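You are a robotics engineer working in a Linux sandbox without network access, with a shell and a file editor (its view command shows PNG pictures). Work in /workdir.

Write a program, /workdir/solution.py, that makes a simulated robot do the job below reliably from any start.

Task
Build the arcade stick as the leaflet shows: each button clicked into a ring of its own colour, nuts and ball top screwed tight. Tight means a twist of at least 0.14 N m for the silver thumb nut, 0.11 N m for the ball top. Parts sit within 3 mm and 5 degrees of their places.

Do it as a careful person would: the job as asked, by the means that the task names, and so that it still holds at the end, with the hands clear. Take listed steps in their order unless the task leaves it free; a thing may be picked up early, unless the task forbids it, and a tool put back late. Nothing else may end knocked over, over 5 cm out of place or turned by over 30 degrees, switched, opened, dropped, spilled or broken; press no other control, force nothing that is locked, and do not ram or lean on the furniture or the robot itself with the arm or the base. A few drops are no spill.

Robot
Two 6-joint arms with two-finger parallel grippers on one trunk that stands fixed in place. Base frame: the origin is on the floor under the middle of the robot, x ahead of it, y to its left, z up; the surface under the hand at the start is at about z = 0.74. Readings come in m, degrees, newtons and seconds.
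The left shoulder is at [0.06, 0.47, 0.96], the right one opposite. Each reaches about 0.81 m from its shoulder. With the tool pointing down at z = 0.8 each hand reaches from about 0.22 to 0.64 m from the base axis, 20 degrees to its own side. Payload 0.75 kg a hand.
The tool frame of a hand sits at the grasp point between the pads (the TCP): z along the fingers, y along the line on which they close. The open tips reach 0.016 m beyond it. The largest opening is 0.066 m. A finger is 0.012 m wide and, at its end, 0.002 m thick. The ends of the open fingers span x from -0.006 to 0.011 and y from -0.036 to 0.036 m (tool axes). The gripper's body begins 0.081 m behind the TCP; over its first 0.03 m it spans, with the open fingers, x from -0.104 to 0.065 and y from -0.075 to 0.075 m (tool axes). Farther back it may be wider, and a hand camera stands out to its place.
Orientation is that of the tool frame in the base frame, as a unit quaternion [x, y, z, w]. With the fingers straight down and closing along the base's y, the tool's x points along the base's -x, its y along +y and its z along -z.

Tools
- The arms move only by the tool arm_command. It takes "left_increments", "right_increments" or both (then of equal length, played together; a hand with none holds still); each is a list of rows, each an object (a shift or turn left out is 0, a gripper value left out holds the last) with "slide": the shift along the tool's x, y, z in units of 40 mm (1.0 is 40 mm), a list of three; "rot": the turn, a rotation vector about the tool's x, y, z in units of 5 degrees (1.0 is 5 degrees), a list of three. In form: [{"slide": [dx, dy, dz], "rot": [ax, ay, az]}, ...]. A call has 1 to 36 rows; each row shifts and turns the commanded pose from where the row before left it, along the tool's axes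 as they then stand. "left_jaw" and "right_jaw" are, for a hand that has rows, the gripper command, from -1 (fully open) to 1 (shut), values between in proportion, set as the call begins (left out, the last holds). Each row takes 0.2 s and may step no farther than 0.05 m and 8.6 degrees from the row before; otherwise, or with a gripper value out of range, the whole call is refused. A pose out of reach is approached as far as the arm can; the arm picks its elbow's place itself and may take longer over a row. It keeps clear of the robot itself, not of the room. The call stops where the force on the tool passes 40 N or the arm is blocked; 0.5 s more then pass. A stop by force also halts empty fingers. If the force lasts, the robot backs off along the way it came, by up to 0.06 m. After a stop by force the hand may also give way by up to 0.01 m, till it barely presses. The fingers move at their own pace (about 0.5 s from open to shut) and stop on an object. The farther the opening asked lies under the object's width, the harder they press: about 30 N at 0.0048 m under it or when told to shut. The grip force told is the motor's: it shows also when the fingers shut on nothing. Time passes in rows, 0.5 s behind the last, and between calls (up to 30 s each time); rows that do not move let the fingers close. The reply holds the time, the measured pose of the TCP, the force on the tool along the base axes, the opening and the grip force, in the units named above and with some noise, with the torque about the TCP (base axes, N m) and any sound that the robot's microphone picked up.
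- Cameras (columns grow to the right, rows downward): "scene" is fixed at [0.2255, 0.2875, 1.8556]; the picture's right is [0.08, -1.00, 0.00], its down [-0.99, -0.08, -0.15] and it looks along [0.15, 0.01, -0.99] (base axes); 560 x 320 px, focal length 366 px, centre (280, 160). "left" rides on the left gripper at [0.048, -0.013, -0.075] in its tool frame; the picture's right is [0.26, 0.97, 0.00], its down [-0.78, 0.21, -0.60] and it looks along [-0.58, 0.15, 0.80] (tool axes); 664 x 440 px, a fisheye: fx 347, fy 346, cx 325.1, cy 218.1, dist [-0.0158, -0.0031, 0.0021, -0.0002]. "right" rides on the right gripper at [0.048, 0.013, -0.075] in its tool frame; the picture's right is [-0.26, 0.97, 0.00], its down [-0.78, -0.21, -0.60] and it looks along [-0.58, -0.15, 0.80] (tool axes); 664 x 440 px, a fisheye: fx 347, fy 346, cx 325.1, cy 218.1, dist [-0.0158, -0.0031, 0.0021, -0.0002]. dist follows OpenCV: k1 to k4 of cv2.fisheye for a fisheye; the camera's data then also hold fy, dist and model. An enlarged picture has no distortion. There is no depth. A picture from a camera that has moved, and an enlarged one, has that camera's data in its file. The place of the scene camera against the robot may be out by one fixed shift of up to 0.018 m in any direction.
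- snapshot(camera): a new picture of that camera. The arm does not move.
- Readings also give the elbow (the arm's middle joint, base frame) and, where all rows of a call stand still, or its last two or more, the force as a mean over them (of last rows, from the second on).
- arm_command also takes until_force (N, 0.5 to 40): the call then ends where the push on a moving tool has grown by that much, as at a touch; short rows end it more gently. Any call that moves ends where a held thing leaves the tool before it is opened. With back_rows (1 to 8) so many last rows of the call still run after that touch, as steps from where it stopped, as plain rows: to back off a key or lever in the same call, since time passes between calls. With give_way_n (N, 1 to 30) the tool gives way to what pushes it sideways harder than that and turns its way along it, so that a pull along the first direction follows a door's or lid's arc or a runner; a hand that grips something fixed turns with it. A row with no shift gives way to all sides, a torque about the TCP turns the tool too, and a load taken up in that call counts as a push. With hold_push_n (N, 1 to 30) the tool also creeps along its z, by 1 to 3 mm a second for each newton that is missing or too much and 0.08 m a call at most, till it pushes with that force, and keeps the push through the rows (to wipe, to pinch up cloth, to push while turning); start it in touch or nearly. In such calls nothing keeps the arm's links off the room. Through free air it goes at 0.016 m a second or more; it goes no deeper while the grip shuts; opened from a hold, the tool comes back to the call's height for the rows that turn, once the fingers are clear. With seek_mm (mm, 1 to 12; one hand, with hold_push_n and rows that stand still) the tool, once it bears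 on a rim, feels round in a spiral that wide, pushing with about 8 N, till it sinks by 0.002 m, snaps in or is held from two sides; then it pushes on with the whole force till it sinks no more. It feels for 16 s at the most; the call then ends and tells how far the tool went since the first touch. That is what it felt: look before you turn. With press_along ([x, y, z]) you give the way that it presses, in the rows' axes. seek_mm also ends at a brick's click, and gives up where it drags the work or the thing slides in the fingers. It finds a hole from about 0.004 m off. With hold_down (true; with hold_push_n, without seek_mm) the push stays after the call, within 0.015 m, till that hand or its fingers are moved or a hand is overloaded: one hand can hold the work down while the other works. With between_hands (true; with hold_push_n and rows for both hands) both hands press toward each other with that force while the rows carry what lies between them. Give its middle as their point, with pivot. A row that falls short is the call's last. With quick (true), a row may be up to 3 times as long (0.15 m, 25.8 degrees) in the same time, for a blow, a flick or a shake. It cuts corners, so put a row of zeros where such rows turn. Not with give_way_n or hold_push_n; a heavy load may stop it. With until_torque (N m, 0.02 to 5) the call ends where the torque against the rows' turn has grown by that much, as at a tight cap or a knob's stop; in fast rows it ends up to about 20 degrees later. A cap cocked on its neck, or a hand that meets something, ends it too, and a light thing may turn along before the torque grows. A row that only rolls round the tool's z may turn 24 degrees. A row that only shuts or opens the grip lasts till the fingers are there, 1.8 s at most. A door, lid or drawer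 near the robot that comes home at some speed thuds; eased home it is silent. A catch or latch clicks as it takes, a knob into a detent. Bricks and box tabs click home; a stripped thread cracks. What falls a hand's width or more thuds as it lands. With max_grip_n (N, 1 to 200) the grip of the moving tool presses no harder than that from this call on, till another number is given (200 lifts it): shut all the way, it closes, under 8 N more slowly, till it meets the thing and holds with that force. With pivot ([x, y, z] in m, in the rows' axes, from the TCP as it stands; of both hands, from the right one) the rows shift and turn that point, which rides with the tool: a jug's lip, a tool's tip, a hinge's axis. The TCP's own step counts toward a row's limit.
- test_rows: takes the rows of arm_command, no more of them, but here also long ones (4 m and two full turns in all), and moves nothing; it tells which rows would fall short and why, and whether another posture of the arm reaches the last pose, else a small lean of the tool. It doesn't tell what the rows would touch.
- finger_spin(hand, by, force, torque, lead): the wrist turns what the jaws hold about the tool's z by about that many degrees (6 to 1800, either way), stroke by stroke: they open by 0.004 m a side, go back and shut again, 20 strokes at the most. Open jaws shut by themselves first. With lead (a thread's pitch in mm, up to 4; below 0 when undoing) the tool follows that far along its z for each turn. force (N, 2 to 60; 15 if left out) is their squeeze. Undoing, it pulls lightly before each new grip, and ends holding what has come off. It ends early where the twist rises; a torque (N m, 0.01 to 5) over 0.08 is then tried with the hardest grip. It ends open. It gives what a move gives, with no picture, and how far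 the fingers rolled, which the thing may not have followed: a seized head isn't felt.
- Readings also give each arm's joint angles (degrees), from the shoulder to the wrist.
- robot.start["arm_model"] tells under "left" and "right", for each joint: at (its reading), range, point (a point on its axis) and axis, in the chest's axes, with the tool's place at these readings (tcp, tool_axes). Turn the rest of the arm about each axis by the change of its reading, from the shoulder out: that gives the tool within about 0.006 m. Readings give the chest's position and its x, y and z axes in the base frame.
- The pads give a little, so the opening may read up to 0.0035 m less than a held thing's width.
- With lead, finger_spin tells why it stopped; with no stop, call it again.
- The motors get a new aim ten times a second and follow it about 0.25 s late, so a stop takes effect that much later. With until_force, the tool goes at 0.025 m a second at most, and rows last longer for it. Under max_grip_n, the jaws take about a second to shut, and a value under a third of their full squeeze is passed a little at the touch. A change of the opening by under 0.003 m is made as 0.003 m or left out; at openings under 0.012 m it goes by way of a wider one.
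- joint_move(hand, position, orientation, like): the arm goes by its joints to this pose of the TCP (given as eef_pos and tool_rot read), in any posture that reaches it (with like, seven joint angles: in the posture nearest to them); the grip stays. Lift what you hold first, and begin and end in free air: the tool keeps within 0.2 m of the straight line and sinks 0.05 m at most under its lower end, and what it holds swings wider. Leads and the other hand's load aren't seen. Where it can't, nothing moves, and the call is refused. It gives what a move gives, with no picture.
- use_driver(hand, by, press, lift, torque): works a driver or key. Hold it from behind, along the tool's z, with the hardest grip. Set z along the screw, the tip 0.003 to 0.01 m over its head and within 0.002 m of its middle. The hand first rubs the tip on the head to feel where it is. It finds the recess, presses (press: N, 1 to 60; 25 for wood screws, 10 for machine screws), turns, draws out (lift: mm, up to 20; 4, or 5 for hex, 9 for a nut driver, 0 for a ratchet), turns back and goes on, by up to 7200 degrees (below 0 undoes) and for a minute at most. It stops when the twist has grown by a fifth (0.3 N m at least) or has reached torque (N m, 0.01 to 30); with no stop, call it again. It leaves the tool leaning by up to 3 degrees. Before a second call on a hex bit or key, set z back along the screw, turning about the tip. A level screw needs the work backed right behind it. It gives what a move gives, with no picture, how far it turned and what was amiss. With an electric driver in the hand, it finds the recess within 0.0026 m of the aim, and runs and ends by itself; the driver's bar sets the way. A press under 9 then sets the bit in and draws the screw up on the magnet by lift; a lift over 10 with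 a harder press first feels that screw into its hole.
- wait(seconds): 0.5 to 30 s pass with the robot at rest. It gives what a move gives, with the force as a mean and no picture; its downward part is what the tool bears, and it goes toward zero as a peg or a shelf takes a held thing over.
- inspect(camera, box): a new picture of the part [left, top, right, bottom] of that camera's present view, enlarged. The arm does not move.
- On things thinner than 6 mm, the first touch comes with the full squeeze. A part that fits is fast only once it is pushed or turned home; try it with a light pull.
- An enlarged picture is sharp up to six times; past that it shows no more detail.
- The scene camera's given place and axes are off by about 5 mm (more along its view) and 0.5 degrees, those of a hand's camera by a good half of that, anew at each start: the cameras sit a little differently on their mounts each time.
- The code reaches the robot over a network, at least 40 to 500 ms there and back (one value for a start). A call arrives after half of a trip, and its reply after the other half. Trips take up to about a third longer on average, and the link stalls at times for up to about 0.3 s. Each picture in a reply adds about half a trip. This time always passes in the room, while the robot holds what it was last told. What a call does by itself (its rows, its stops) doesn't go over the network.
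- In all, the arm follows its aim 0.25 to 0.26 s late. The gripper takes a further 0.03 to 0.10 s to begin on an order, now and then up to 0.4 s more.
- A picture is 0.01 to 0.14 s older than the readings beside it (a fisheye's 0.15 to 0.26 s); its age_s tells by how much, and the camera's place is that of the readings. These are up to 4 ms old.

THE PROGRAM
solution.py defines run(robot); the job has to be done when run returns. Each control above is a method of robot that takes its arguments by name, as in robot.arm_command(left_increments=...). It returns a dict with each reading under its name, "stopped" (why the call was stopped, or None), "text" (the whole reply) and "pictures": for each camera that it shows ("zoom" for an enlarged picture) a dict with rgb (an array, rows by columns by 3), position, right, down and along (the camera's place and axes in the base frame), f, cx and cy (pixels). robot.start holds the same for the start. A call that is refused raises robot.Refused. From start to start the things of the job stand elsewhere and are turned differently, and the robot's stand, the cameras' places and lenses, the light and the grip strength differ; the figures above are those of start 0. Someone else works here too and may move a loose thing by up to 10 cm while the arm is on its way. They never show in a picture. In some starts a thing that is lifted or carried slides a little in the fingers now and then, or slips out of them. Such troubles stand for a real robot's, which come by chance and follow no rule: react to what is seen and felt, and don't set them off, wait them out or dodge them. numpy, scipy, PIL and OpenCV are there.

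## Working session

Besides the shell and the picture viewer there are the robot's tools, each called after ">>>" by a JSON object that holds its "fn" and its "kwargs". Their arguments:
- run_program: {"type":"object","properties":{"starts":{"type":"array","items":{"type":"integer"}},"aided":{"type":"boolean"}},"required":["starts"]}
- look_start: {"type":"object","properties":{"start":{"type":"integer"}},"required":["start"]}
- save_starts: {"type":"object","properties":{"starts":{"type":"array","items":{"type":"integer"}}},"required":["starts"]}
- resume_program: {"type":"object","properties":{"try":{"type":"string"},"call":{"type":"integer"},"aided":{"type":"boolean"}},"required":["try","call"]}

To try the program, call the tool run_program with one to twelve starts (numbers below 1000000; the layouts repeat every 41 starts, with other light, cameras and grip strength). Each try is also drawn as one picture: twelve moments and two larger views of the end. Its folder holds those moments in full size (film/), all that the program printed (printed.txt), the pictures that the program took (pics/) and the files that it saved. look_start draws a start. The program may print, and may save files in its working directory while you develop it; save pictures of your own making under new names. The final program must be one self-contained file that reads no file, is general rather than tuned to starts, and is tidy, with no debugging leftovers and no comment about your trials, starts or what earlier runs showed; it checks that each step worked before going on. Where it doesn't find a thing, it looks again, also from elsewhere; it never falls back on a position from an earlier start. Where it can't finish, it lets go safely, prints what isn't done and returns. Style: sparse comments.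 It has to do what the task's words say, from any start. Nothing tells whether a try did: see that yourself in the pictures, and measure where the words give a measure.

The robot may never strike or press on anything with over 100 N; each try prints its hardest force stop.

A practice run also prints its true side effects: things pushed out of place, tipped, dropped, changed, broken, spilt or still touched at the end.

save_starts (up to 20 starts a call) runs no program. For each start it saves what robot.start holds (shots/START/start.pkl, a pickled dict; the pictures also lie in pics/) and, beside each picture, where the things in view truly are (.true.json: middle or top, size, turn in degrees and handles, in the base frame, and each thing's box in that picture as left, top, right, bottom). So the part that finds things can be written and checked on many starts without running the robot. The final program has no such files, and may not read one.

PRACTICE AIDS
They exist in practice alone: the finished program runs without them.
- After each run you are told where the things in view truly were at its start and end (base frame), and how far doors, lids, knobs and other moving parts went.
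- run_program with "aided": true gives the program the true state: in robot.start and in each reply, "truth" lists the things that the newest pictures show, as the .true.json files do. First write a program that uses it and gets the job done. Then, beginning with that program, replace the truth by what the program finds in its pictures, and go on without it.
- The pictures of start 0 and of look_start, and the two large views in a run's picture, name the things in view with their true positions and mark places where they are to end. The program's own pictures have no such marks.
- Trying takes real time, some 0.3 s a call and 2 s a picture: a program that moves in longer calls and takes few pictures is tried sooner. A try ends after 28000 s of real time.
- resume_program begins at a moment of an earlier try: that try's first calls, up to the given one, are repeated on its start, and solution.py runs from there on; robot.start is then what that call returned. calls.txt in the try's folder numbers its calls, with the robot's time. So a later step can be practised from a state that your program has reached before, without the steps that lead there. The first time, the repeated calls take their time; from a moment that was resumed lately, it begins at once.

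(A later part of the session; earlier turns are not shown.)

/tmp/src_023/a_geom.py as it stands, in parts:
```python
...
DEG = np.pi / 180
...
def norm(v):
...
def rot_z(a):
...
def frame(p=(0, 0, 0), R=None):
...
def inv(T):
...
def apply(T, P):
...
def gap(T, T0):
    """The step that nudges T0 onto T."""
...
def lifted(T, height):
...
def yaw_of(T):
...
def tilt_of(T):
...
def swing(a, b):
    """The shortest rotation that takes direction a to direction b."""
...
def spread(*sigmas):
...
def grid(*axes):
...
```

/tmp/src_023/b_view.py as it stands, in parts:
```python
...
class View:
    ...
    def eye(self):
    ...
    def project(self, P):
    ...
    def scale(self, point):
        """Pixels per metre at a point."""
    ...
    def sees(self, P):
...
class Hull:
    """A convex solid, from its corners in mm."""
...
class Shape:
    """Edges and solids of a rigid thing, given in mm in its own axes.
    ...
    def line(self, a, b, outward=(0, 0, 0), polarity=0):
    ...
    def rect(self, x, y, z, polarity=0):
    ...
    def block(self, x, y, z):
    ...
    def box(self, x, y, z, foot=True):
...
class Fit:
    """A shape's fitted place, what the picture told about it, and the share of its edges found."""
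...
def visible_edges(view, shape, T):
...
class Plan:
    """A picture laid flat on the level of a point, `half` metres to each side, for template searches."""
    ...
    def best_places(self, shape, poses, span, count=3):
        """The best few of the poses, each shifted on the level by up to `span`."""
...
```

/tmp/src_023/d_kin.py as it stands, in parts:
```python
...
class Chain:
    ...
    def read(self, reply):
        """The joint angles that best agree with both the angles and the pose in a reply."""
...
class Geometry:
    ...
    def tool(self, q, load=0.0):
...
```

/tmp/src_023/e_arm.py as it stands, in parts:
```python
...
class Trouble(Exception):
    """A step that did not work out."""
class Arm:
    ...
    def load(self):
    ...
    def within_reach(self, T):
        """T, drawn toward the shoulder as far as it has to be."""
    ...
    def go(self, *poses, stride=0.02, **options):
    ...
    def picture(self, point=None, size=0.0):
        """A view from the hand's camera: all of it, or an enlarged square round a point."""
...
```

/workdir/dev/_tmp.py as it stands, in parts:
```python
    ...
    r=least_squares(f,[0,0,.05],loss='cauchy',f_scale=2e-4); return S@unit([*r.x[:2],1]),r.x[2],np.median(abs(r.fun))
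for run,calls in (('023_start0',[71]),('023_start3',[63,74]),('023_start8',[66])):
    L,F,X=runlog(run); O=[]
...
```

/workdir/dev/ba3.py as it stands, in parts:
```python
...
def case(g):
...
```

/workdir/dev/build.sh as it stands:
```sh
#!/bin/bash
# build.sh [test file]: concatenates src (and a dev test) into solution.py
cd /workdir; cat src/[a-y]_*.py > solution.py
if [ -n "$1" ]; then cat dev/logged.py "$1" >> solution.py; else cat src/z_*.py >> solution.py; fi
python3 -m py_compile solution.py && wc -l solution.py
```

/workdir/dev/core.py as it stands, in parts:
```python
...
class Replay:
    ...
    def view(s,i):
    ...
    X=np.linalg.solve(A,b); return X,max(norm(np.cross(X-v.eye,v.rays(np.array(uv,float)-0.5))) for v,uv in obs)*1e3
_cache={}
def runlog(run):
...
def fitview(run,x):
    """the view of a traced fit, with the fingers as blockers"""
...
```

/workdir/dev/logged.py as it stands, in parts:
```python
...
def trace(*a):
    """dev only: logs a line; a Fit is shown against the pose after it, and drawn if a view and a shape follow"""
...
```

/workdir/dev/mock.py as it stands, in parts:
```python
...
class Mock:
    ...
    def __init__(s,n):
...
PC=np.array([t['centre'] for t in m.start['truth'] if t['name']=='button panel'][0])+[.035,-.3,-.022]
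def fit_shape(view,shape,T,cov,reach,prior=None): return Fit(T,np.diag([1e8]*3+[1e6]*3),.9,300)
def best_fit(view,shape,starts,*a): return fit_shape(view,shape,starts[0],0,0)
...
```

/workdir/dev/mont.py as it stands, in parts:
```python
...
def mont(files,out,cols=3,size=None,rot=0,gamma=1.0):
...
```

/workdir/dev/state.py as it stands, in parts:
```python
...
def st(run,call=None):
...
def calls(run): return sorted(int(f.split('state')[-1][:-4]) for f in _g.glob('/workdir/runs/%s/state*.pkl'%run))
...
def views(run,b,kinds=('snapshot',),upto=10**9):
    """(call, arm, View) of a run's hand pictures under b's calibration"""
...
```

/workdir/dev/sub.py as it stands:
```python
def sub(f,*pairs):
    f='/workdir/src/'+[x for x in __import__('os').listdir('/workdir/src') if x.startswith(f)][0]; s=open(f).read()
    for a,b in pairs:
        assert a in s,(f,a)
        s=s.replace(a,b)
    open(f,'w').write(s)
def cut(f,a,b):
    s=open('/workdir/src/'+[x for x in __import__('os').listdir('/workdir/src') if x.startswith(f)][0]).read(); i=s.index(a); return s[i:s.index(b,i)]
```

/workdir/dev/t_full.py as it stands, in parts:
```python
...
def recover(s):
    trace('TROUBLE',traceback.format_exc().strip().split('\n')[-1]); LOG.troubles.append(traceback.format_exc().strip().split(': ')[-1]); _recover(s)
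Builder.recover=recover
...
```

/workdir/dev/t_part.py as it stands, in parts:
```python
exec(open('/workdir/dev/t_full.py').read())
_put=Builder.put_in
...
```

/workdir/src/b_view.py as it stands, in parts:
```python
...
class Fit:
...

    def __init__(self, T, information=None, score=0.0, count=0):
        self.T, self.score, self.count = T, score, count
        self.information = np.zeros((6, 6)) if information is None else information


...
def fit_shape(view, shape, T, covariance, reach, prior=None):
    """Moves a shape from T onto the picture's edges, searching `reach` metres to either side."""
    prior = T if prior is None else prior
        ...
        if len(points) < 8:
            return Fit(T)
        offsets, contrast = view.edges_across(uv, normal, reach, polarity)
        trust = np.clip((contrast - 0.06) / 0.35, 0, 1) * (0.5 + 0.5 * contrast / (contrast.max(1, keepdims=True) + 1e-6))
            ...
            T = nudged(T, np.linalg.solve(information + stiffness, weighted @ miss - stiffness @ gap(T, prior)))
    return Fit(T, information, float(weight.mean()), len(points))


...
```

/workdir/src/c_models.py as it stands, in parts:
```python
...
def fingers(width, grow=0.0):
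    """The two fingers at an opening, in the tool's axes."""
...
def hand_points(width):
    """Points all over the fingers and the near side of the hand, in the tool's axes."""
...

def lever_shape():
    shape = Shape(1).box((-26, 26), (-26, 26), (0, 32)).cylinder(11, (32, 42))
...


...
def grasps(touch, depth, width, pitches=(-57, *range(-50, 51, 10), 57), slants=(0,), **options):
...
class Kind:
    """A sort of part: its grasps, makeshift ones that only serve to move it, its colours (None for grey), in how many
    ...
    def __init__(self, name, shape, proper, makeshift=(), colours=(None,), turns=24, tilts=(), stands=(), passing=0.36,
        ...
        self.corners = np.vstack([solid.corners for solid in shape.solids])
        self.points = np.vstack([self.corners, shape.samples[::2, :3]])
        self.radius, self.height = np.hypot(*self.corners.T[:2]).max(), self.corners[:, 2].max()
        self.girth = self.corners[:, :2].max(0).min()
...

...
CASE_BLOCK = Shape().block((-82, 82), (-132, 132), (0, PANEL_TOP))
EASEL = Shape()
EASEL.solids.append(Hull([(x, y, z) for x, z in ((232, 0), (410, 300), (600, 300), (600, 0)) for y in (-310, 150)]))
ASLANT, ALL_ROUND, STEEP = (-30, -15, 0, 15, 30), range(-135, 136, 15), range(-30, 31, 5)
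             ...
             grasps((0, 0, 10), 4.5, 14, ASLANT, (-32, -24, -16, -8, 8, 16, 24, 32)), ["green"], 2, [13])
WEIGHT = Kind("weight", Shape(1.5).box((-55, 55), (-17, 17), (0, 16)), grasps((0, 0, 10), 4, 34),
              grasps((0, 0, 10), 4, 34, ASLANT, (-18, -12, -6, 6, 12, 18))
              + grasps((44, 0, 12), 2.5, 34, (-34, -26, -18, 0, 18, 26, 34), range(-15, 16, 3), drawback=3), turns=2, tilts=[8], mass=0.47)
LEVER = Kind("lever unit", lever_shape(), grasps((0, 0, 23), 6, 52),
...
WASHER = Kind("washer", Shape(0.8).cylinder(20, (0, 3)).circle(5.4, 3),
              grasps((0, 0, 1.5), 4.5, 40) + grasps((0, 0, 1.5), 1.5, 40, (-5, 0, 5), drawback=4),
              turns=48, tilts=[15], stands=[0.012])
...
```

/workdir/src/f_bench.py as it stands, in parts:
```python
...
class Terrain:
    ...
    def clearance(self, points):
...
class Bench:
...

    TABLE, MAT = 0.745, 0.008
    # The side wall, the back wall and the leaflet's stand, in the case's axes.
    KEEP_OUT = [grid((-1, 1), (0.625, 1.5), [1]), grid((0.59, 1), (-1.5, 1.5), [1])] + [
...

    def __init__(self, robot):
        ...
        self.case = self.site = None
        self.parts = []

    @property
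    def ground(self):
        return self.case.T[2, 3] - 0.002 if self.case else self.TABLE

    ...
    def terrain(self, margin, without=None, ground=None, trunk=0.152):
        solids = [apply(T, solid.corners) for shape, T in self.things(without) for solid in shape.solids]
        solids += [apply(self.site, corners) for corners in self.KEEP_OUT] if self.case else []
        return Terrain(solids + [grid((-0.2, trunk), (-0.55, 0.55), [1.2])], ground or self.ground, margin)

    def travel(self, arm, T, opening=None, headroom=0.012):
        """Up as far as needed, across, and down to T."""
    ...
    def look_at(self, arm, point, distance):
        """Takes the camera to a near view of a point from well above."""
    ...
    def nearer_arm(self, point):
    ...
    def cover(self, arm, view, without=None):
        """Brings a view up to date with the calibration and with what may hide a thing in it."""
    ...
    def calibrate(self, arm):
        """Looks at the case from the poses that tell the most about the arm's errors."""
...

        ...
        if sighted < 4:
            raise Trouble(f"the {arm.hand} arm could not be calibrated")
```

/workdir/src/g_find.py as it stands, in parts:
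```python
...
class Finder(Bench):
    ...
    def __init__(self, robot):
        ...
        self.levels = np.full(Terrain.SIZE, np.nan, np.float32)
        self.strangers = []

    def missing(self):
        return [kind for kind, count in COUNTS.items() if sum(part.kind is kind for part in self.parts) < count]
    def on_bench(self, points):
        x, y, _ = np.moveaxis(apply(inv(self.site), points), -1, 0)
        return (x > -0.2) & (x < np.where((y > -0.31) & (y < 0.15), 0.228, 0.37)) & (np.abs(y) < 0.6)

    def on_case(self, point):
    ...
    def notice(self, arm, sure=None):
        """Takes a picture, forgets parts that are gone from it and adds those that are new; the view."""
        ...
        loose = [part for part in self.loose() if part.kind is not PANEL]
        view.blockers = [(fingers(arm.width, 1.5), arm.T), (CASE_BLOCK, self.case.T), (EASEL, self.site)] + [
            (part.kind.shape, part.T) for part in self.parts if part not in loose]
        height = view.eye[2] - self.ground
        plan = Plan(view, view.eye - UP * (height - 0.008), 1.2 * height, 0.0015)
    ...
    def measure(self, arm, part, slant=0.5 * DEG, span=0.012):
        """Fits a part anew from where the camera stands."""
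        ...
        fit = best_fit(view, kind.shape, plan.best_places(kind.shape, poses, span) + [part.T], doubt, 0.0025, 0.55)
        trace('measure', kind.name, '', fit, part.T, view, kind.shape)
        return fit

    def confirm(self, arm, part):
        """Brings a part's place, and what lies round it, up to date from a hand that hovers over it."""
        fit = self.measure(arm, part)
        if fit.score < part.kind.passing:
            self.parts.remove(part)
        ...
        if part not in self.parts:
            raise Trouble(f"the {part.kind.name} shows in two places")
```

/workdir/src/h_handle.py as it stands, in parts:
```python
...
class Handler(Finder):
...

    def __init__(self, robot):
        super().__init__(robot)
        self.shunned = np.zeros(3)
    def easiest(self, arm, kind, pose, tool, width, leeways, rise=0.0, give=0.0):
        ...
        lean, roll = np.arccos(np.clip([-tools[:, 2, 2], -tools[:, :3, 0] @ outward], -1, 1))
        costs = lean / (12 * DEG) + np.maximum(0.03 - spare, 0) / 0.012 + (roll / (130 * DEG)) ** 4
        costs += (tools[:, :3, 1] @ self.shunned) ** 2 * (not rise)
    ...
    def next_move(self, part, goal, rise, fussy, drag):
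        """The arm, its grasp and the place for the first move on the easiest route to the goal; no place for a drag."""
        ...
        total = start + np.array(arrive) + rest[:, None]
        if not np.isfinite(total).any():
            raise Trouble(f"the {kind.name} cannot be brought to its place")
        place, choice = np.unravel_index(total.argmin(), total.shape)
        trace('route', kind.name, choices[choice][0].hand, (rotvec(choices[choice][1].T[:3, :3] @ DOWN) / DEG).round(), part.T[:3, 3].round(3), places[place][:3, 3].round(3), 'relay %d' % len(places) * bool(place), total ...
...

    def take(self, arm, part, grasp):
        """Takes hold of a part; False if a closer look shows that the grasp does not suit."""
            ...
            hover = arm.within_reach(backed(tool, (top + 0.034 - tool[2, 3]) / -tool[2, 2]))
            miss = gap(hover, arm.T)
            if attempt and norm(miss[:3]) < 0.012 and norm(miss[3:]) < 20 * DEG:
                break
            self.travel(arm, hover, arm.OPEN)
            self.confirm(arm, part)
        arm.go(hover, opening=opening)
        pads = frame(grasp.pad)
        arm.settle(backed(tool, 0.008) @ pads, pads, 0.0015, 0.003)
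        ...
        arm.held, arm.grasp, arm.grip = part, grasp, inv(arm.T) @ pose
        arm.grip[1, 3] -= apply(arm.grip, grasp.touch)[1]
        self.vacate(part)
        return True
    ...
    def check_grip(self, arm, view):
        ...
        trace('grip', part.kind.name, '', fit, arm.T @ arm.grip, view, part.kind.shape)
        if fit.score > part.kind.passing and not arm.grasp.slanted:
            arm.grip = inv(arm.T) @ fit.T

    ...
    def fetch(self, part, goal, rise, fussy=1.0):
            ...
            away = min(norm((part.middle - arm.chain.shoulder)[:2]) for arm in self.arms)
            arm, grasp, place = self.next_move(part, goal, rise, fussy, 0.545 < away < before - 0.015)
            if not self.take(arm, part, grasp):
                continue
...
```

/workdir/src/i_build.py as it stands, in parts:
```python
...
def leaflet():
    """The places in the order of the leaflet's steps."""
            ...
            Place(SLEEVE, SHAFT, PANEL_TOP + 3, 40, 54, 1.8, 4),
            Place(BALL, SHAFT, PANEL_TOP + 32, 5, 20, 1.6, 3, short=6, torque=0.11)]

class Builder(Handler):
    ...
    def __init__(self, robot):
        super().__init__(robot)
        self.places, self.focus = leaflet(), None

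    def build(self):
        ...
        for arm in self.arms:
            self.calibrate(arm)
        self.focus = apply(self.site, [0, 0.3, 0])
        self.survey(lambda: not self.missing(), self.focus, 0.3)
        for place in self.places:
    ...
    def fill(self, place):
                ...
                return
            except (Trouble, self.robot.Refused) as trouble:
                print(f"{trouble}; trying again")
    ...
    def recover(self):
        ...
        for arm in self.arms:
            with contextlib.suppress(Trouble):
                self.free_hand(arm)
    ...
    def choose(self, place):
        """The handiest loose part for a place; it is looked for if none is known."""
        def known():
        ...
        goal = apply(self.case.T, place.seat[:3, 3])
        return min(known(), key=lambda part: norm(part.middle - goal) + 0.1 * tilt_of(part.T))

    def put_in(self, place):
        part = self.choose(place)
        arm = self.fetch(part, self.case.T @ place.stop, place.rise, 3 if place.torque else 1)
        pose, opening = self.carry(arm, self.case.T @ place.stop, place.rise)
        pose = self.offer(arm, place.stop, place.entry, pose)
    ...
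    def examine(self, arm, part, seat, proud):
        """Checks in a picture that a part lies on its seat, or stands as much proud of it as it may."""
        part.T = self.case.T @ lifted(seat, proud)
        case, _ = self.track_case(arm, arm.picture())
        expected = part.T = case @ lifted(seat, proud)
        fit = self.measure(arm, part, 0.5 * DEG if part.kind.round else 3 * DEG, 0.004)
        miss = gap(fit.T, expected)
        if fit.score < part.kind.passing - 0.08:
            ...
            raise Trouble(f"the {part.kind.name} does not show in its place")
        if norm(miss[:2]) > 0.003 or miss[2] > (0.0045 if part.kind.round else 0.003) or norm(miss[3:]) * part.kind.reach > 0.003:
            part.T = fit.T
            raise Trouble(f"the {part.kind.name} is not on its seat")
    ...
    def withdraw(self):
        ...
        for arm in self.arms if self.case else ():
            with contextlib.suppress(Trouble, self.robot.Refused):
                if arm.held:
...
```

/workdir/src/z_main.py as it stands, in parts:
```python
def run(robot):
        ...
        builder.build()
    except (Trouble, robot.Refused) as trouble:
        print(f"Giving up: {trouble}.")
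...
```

View /workdir/pics/v.png

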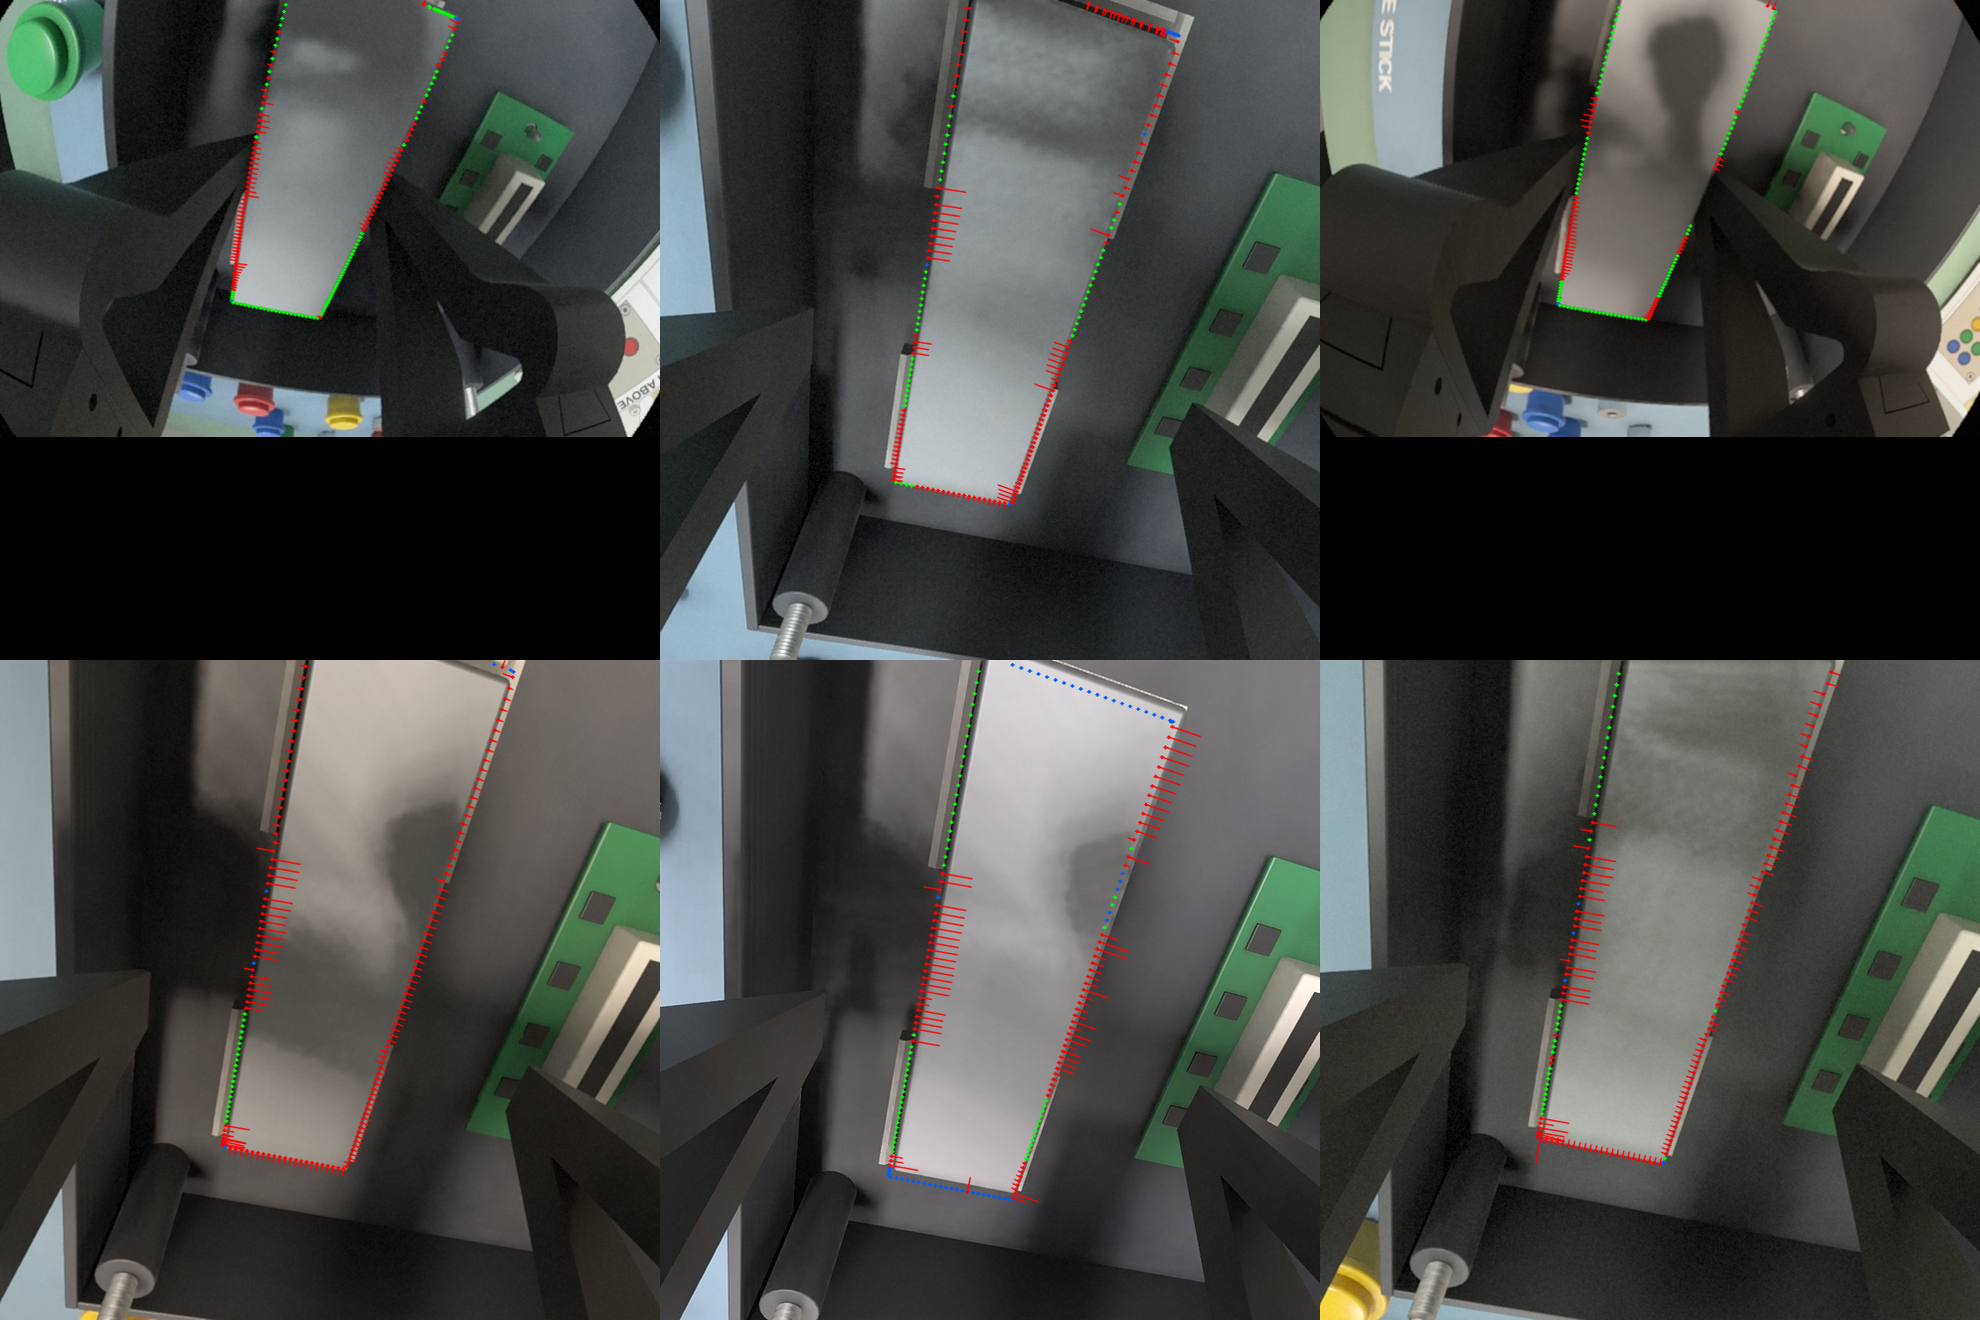

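```bash
cd /workdir; cat > /tmp/wd.py <<'E'
exec(open('/workdir/dev/state.py').read()); exec(open('/workdir/dev/core.py').read().split('_cache={}')[1].join(['_cache={}','']).replace('load(F','_load(F'))
def sh(c,both=False):
    s=Shape(1.5).rect((c-55,55-c),(c-17,17-c),16).block((-54,54),(-16,16),(0,15))
    return s
for run in ('025_start6','025_start17','025_start12','023_start0'):
  X=[x for x in runlog(run)[2] if x['what']=='weight' and x['tag']=='measure']
  for x,nm in ((X[0],'mat'),(X[-1],'seat')):
    v=fitview(run,x); out=[]
    T=x['T0'].copy()
    if nm=='mat': T=frame([*x['T'][:2,3],st(run,calls(run)[0]).ground],rot_z(yaw_of(x['T'])))
    for c in (0,.3,.6,.9,1.2):
        f=fit_shape(v,sh(c),T,spread(.002,.002,.0001,.05*DEG,.05*DEG,1*DEG),.001); g=fit_shape(v,sh(c),T,spread(.004,.004,.003,.5*DEG,.5*DEG,1*DEG),.0025)
        out.append('%.2f (%.2f z%4.1f)'%(f.score,g.score,gap(g.T,T)[2]*1e3))
    print(run[1:],nm,' | '.join(out))
run='025_start17'; X=[x for x in runlog(run)[2] if x['what']=='weight']; ims=[]
for x in (X[0],[x for x in X if x['tag']=='measure'][0],[x for x in X if x['tag']=='grip'][0]):
    v=fitview(run,x); u=v.project(apply(x['T'],[[55,0,16],[-55,0,16]])); u=u[np.argmax(u[:,1])].astype(int); im=v.rgb[max(u[1]-130,0):u[1]+70,max(u[0]-100,0):u[0]+100]; ims.append(cv2.resize(im,(400,400),interpolation=cv2.INTER_CUBIC))
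mont(ims,'/workdir/pics/v.png',3,400)
E
python3 /tmp/wd.py
```

```text
25_start6 mat 0.53 (0.71 z-0.5) | 0.51 (0.67 z 0.5) | 0.39 (0.62 z 1.2) | 0.35 (0.50 z 1.2) | 0.43 (0.39 z 1.6)
25_start6 seat 0.62 (0.64 z 0.1) | 0.32 (0.32 z 0.5) | 0.44 (0.80 z 0.9) | 0.58 (0.66 z 0.9) | 0.42 (0.71 z 2.4)
25_start17 mat 0.54 (0.64 z-1.7) | 0.71 (0.78 z-0.3) | 0.38 (0.65 z 1.0) | 0.56 (0.77 z 0.8) | 0.40 (0.69 z 2.2)
25_start17 seat 0.48 (0.71 z 1.5) | 0.36 (0.31 z 1.4) | 0.38 (0.78 z 1.6) | 0.37 (0.66 z 1.0) | 0.36 (0.52 z 2.4)
25_start12 mat 0.31 (0.70 z-1.4) | 0.20 (0.68 z-1.8) | 0.54 (0.81 z-0.4) | 0.41 (0.77 z 1.0) | 0.43 (0.53 z 1.8)
25_start12 seat 0.39 (0.71 z 1.4) | 0.40 (0.41 z 1.2) | 0.44 (0.71 z 1.6) | 0.42 (0.52 z 3.2) | 0.40 (0.61 z 3.3)
23_start0 mat 0.35 (0.65 z-2.7) | 0.35 (0.85 z-3.2) | 0.45 (0.72 z-1.6) | 0.69 (0.71 z-0.1) | 0.36 (0.71 z 1.5)
23_start0 seat 0.41 (0.60 z-0.7) | 0.28 (0.45 z-0.7) | 0.41 (0.51 z-0.4) | 0.51 (0.71 z 0.8) | 0.46 (0.59 z 2.3)Traceback (most recent call last):
  File "/tmp/wd.py", line 17, in <module>
    v=fitview(run,x); u=v.project(apply(x['T'],[[55,0,16],[-55,0,16]])); u=u[np.argmax(u[:,1])].astype(int); im=v.rgb[max(u[1]-130,0):u[1]+70,max(u[0]-100,0):u[0]+100]; ims.append(cv2.resize(im,(400,400),interpolation=cv2.INTER_CUBIC))
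                                                                                                                                                                                    ~~~~~~~~~~^^^^^^^^^^^^^^^^^^^^^^^^^^^^^^^^^^^^^^^^^^^^
cv2.error: OpenCV(4.12.0) /io/opencv/modules/imgproc/src/resize.cpp:4208: error: (-215:Assertion failed) !ssize.empty() in function 'resize'
```

```bash
cd /workdir; cat > /tmp/wd.py <<'E'
exec(open('/workdir/dev/state.py').read()); exec(open('/workdir/dev/core.py').read().split('_cache={}')[1].join(['_cache={}','']).replace('load(F','_load(F'))
ims=[]
for run in ('025_start17','025_start8'):
  X=[x for x in runlog(run)[2] if x['what']=='weight']
  for x in ([x for x in X if 'ident' in x['tag'] and x['score']>.4][0],[x for x in X if x['tag']=='measure'][0],[x for x in X if x['tag']=='grip'][0]):
    v=fitview(run,x); u=v.project(apply(x['T'],[[45,0,16],[-45,0,16]]*np.array(1e-3))); u=u[np.argmax(u[:,1])].astype(int); h=int(.032*v.scale(x['T'][:3,3]))
    ims.append(cv2.resize(cv2.getRectSubPix(v.rgb,(2*h,2*h),tuple(map(float,u))),(360,360),interpolation=cv2.INTER_CUBIC))
mont(ims,'/workdir/pics/v.png',3,360)
E
python3 /tmp/wd.py
```

```text
(no output)
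```

View /workdir/pics/v.png

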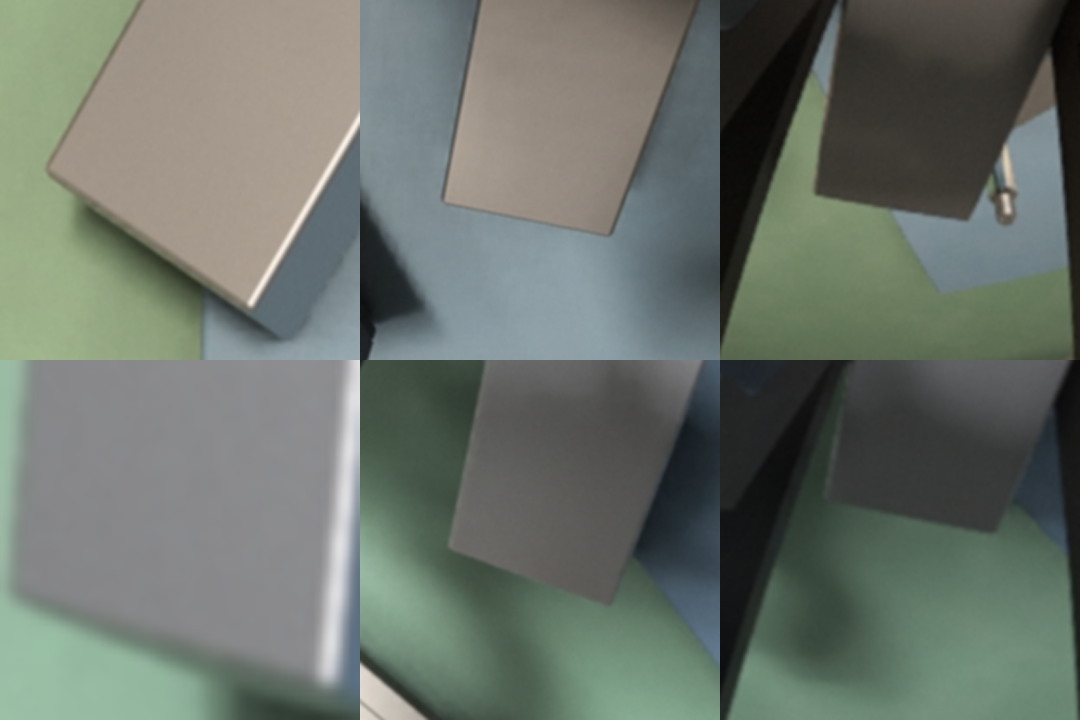

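```bash
cd /workdir; cp -r src /tmp/src_before_026; cat > /tmp/ed.py <<'E'
exec(open('/workdir/dev/sub.py').read())
sub('b_',('''def fit_shape(view''','''def apart_in(view, shape, T, other):
    """How far apart a shape's edges show in two poses, in metres at its distance."""
    points, uv, normal, _ = visible_edges(view, shape, T)
    moves = np.abs(np.sum((view.project(apply(other, points)) - uv) * normal, 1))
    return np.percentile(np.r_[moves, 0], 90) / view.scale(T[:3, 3])


def fit_shape(view'''))
sub('c_',('''def lever_shape():''','''def weight_shape():
    """Its sides mirror the mat, so only the top counts, and the ends of that count twice."""
    shape = Shape(1.5).rect((-54.6, 54.6), (-16.6, 16.6), 16).block((-55, 55), (-17, 17), (0, 16))
    return shape.line((-54.6, -16.6, 16), (-54.6, 16.6, 16)).line((54.6, -16.6, 16), (54.6, 16.6, 16))


def easel_shape():
    """The leaflet on its sloping stand, from the middle of its foot."""
    shape = Shape(8).line((0, -215, 0), (0, 215, 0), (-1, 0, 0), 1)
    shape.solids.append(Hull([(x, y, z) for x, z in ((0, 0), (200, 330), (400, 0)) for y in (-215, 215)]))
    shape.pitch = 4
    for side in (-1, 1):
        shape.line((0, side * 215, 0), (60, side * 215, 100), (0, side, 0), 1)
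    return shape


def lever_shape():'''),
(cut('c_','EASEL = Shape()','ASLANT,'),'''EASEL = easel_shape()
EASEL_STEPS = [grid((0.6 * z - 0.004, 0.4), (-0.22, 0.22), [z + 0.035]) for z in np.arange(0, 0.33, 0.025)]
'''),
('''WEIGHT = Kind("weight", Shape(1.5).box((-55, 55), (-17, 17), (0, 16)), grasps((0, 0, 10), 4, 34),
              grasps((0, 0, 10), 4, 34, ASLANT, (-18, -12, -6, 6, 12, 18))
              + grasps((44, 0, 12), 2.5, 34, (-34, -26, -18, 0, 18, 26, 34), range(-15, 16, 3), drawback=3), turns=2, tilts=[8], mass=0.47)''',
'''WEIGHT = Kind("weight", weight_shape(), grasps((0, 0, 10), 4, 34),
              grasps((0, 0, 10), 4, 34, ASLANT, (-18, -12, -6, 6, 12, 18))
              + grasps((44, 0, 12), 2.5, 34, (-34, -26, -18, 0, 18, 26, 34), range(-15, 16, 3), drawback=3),
              turns=2, tilts=[8], passing=0.42, mass=0.47)'''),
('''        self.points = np.vstack([self.corners, shape.samples[::2, :3]])
''','''        edges = shape.samples[::2 if self.round else 3, :3]
        self.points = np.vstack([self.corners, edges] + ([] if self.round else [edges * [1, 1, 0]]))
'''),
('(-5, 0, 5), drawback=4','(-5, 0, 5), drawback=3'))
sub('f_',(cut('f_',"    # The side wall, the back wall","\n    def __init__(self, robot)"),
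'''    WALLS = [grid((-1, 1), (0.625, 1.5), [1]), grid((0.59, 1), (-1.5, 1.5), [1])]
'''),
('''        self.parts = []

''','''        self.parts = []
        # Like the walls, in the axes of the case's first site; till it is found, all that the stand may cover.
        self.easels = [frame([0.21, y, -0.01]) for y in (-0.15, 0.14)]

'''),
('''        solids += [apply(self.site, corners) for corners in self.KEEP_OUT] if self.case else []
''','''        fixed = self.WALLS + [apply(T, step) for T in self.easels for step in EASEL_STEPS]
        solids += [apply(self.site, corners) for corners in fixed] if self.case else []
'''),
('''            raise Trouble(f"the {arm.hand} arm could not be calibrated")
''','''            raise Trouble(f"the {arm.hand} arm could not be calibrated")

    def fit_easel(self, view):
        middle = self.site @ frame([0.25, 0, -0.01])
        poses = [middle @ frame([0, y, 0], rot_z(turn * DEG))
                 for y, turn in grid(np.arange(-0.15, 0.16, 0.05), range(-16, 17, 2))]
        starts = Plan(view, middle[:3, 3], (0.2, 0.5), 0.004).best_places(EASEL, poses, 0.07, 12) or [middle]
        fit = best_fit(view, EASEL, starts, spread(0.02, 0.02, 0.003, 0.5 * DEG, 10 * DEG, 5 * DEG), 0.012)
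        sides = np.sum(visible_edges(view, EASEL, fit.T)[0][:, 2] > 0)
        trace('easel', '', 'sides %d' % sides, fit, middle, view, EASEL)
        if fit.score > 0.72 and sides > 18 and fit.count > sides + 25:
            return inv(self.site) @ frame(fit.T[:3, 3], rot_z(yaw_of(fit.T)))

    def find_easel(self):
        for y in (0.0, 0.12, -0.12):
            point = apply(self.site, [0.18, y, 0])
            arm = self.nearer_arm(point)
            found = self.fit_easel(self.cover(arm, arm.picture())) if self.look_at(arm, point, 0.36) else None
            if found is not None:
                self.easels = [found]
                return
'''))
sub('g_',("(x < np.where((y > -0.31) & (y < 0.15), 0.228, 0.37))","(x < 0.37)"),
('''        view.blockers = [(fingers(arm.width, 1.5), arm.T), (CASE_BLOCK, self.case.T), (EASEL, self.site)] + [
            (part.kind.shape, part.T) for part in self.parts if part not in loose]
''','''        view.blockers = [(fingers(arm.width, 1.5), arm.T), (CASE_BLOCK, self.case.T)]
        view.blockers += [(EASEL, self.site @ T) for T in self.easels]
        view.blockers += [(part.kind.shape, part.T) for part in self.parts if part not in loose]
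'''),
('''        self.strangers = []

    def missing''','''        self.strangers, self.focus = [], None

    def missing'''),
('''        trace('measure', kind.name, '', fit, part.T, view, kind.shape)
        return fit
''','''        trace('measure', kind.name, '', fit, part.T, view, kind.shape)
        fit.view = view
        return fit
'''),
('''        fit = self.measure(arm, part)
        if fit.score < part.kind.passing:''','''        fit = self.measure(arm, part, span=0.03 if part.kind is WEIGHT else 0.012)
        if fit.score < part.kind.passing:'''),
('''            raise Trouble(f"the {part.kind.name} shows in two places")
''','''            raise Trouble(f"the {part.kind.name} shows in two places")

    def review(self, part):
        """Forgets a part, and looks afresh at where it was and at the ground between the arms."""
        self.parts.remove(part)
        self.strangers, self.focus = [], part.middle
        for spot in (part.middle, np.array([0.3, 0, self.ground])):
            arm = self.nearer_arm(spot)
            if self.look_at(arm, spot, 0.25):
                self.notice(arm)
'''))
sub('h_',("np.maximum(0.03 - spare, 0) / 0.012","np.maximum(0.03 - spare, 0) / (0.005 if rise else 0.012)"),
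('''        if not np.isfinite(total).any():
            raise''','''        if not np.isfinite(total).any():
            self.review(part)
            raise'''),
('''            miss = gap(hover, arm.T)
            if attempt and norm(miss[:3]) < 0.012 and norm(miss[3:]) < 20 * DEG:
                break
            self.travel(arm, hover, arm.OPEN)
''','''            lookout = self.lookout(arm, hover, part)
            miss = gap(lookout, arm.T)
            if attempt and norm(miss[:3]) < 0.012 and norm(miss[3:]) < 20 * DEG:
                break
            self.travel(arm, lookout, arm.OPEN)
'''),
('''    def take(self, arm, part, grasp):''','''    def lookout(self, arm, tool, part):
        """A pose at or near `tool` from which the camera has a part in view; the weight with both its ends."""
        if part.kind is not WEIGHT:
            return tool
        nearest, terrain = apply(inv(tool) @ part.T, WEIGHT.corners)[:, 0].max(), self.terrain(0.008)
        shifted = tool @ frame([max(nearest - 0.03, 0), 0, 0])
        shifted = arm.within_reach(lifted(shifted, max(tool[2, 3] - shifted[2, 3], 0)))
        return lifted(shifted, max(0.0, 0.008 - terrain.clearance(apply(shifted, hand_points(arm.OPEN)))))

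    def take(self, arm, part, grasp):'''),
('''        arm.go(hover, opening=opening)
''','''        if kind is WEIGHT:
            self.travel(arm, hover, headroom=0.004)
        arm.go(hover, opening=opening)
'''),
('''        arm.grip[1, 3] -= apply(arm.grip, grasp.touch)[1]
''','''        touch = apply(arm.grip, grasp.touch)
        squared = swing(arm.grip[:3, :3] @ grasp.T[:3, 1], np.eye(3)[1])
        arm.grip = frame(touch * [1, 0, 1], squared) @ frame(-touch) @ arm.grip
'''),
('''        if fit.score > part.kind.passing and not arm.grasp.slanted:
''','''        unmoved = part.kind is WEIGHT and apart_in(view, WEIGHT.shape, fit.T, arm.T @ arm.grip) < 0.0011
        trace('   apart', apart_in(view, part.kind.shape, fit.T, arm.T @ arm.grip) * 1e3) if part.kind is WEIGHT else 0
        if fit.score > min(part.kind.passing, 0.4) and not arm.grasp.slanted and not unmoved:
'''),
('''            arm, grasp, place = self.next_move(part, goal, rise, fussy, 0.545 < away < before - 0.015)
''','''            drag = 0.545 < away < before - 0.015 and not self.on_case(part.middle)
            arm, grasp, place = self.next_move(part, goal, rise, fussy, drag)
'''))
sub('i_',("PANEL_TOP + 32, 5, 20, 1.6, 3, short=6, torque=0.11)","PANEL_TOP + 33.7, 5, 20, 1.6, 3, short=6, torque=0.11, free=1400)"),
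("        self.places, self.focus = leaflet(), None\n","        self.places, self.snags = leaflet(), []\n        self.mishaps = Trouble, robot.Refused, ValueError, IndexError, cv2.error\n"),
('''            self.calibrate(arm)
''','''            self.calibrate(arm)
        self.find_easel()
'''),
("            except (Trouble, self.robot.Refused) as trouble:","            except self.mishaps as trouble:"),
("contextlib.suppress(Trouble, self.robot.Refused)","contextlib.suppress(*self.mishaps)"),
("contextlib.suppress(Trouble)","contextlib.suppress(*self.mishaps)"),
('''        return min(known(), key=lambda part: norm(part.middle - goal) + 0.1 * tilt_of(part.T))
''','''
        def effort(part):
            snags = sum(norm(part.middle - snag) < 0.02 for snag in self.snags)
            return norm(part.middle - goal) + 0.1 * tilt_of(part.T) + snags

        return min(known(), key=effort)
'''),
('''        part = self.choose(place)
''','''        part = self.choose(place)
        self.snags.append(part.middle)
'''),
('''        part.T = self.case.T @ lifted(seat, proud)
''','''        part.T = self.case.T @ lifted(seat, proud)
        if part.kind is WEIGHT:
            self.travel(arm, self.lookout(arm, arm.T, part))
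'''),
("3 * DEG, 0.004)\n","3 * DEG, 0.008 if part.kind is WEIGHT else 0.004)\n"),
('''        if norm(miss[:2]) > 0.003 or miss[2] > (0.0045 if part.kind.round else 0.003) or norm(miss[3:]) * part.kind.reach > 0.003:
''','''        high = miss[2] > (0.0045 if part.kind.round else 0.003)
        askew = norm(miss[3:]) * part.kind.reach > 0.003
        on_rib = part.kind is WEIGHT and apart_in(fit.view, WEIGHT.shape, fit.T, expected) > 0.0018
        trace('   apart', apart_in(fit.view, part.kind.shape, fit.T, expected) * 1e3)
        if norm(miss[:2]) > 0.003 or high or askew or on_rib:
'''))
sub('b_',("    def __init__(self, T, information=None, score=0.0, count=0):\n        self.T, self.score, self.count = T, score, count","    def __init__(self, view, T, information=None, score=0.0, count=0):\n        self.view, self.T, self.score, self.count = view, T, score, count"),
("return Fit(T)\n","return Fit(view, T)\n"),("return Fit(T, information","return Fit(view, T, information"))
sub('g_',("        fit.view = view\n",""))
sub('z_',("except (Trouble, robot.Refused) as trouble","except builder.mishaps as trouble"))
E
python3 /tmp/ed.py; sed -i 's/return Fit(T,np.diag/return Fit(view,T,np.diag/' dev/mock.py
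python3 - <<'E'
s=open('/workdir/dev/t_full.py').read()
s=s.replace("    trace('TROUBLE',","    if 'Trouble' not in traceback.format_exc().strip().split('\\n')[-1]: print(traceback.format_exc())\n    trace('TROUBLE',")
open('/workdir/dev/t_full.py','w').write(s)
E
cat > /tmp/e.py <<'E'
exec(open('/workdir/dev/state.py').read())
import io,contextlib
for d in sorted(_g.glob('/workdir/runs/025_*'))[int(sys.argv[1])::2]:
    run=d.split('/')[-1]; b=st(run,calls(run)[0]); b.easels=[]; g=b.site@frame([.25,0,-.008]); best=[]
    for c,a,v in views(run,b,upto=calls(run)[0]):
        P=apply(g,grid([0],np.arange(-.35,.35,.01),[0])); best.append((v.sees(P).mean(),c,v))
    out=[]
    for s,c,v in sorted(best,key=lambda x:-x[0])[:5]:
        f=io.StringIO()
        with contextlib.redirect_stdout(f): T=b.fit_easel(v)
        w=f.getvalue().split(); out.append('%s/%s '%(w[5],w[4])+('-' if T is None else '(%.0f %.0f %.0f)'%(*T[:2,3]*1e3,yaw_of(T)/DEG)))
    print(run[9:],' | '.join(out))
E
(python3 /tmp/e.py 0 & python3 /tmp/e.py 1; wait) 2>&1 | cut -c1-190
```

```text
12 0.99/95/41 (236 100 4) | 0.99/79/29 (238 104 4) | 0.15/86/53 - | 0.08/106/58 - | 0.94/72/29 (235 97 4)
17 0.40/81/29 - | 0.44/112/58 - | 0.92/79/25 (257 46 3) | 0.94/79/44 (259 50 3) | 0.91/52/32 -
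3 0.97/83/56 (262 -107 6) | 0.99/97/58 (265 -115 6) | 0.91/41/29 - | 0.36/68/39 - | 0.50/52/32 -
6 0.91/88/42 (224 -8 0) | 0.40/93/39 - | 0.40/74/29 - | 0.99/62/29 (219 -15 0) | 0.99/82/40 (220 -12 0)
13 0.93/83/53 (226 -83 3) | 0.98/98/53 (227 -90 3) | 0.32/71/45 - | 0.12/83/29 - | 0.29/84/47 -
18 0.99/81/29 (275 76 -3) | 0.33/95/41 - | 0.96/112/58 (274 81 -3) | 0.98/52/20 (274 75 -3) | 0.98/59/10 -
5 0.93/112/58 (257 -47 3) | 0.42/112/58 - | 0.91/73/29 (255 -33 4) | 0.97/88/46 (254 -36 3) | 0.96/79/45 (255 -37 3)
8 0.96/73/29 (287 -80 7) | 0.99/63/29 (283 -62 7) | 0.97/51/29 - | 0.95/58/33 - | 0.36/88/58 -
```

```bash
cd /workdir; sed -i 's/(-0.22, 0.22), \[z + 0.035\]/(-0.23, 0.23), [z + 0.035]/' src/c_models.py; dev/build.sh dev/t_full.py; (python3 /tmp/dbg.py 1 & python3 /tmp/dbg.py 13; wait) 2>&1 | cut -c1-300 | tail; grep -h "easel\|apart\|TROUBLE" /tmp/m1/log.txt | head -12 | cut -c1-150
```

```text
2305 solution.py
done 19/19 []
real 35 s, sim 1151 s
done 19/19 []
real 39 s, sim 1320 s
  40   48s easel sides 19 0.90/300 [0. 0. 0. 0. 0. 0.] pic40
  62   71s    apart 0
  83  101s    apart 0
  85  108s    apart 0
  87  110s    apart 0
  89  111s    apart 0
  98  120s    apart 0
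 122  145s    apart 0
 144  170s    apart 0
 166  193s    apart 0
 250  290s    apart 0
 272  314s    apart 0
```

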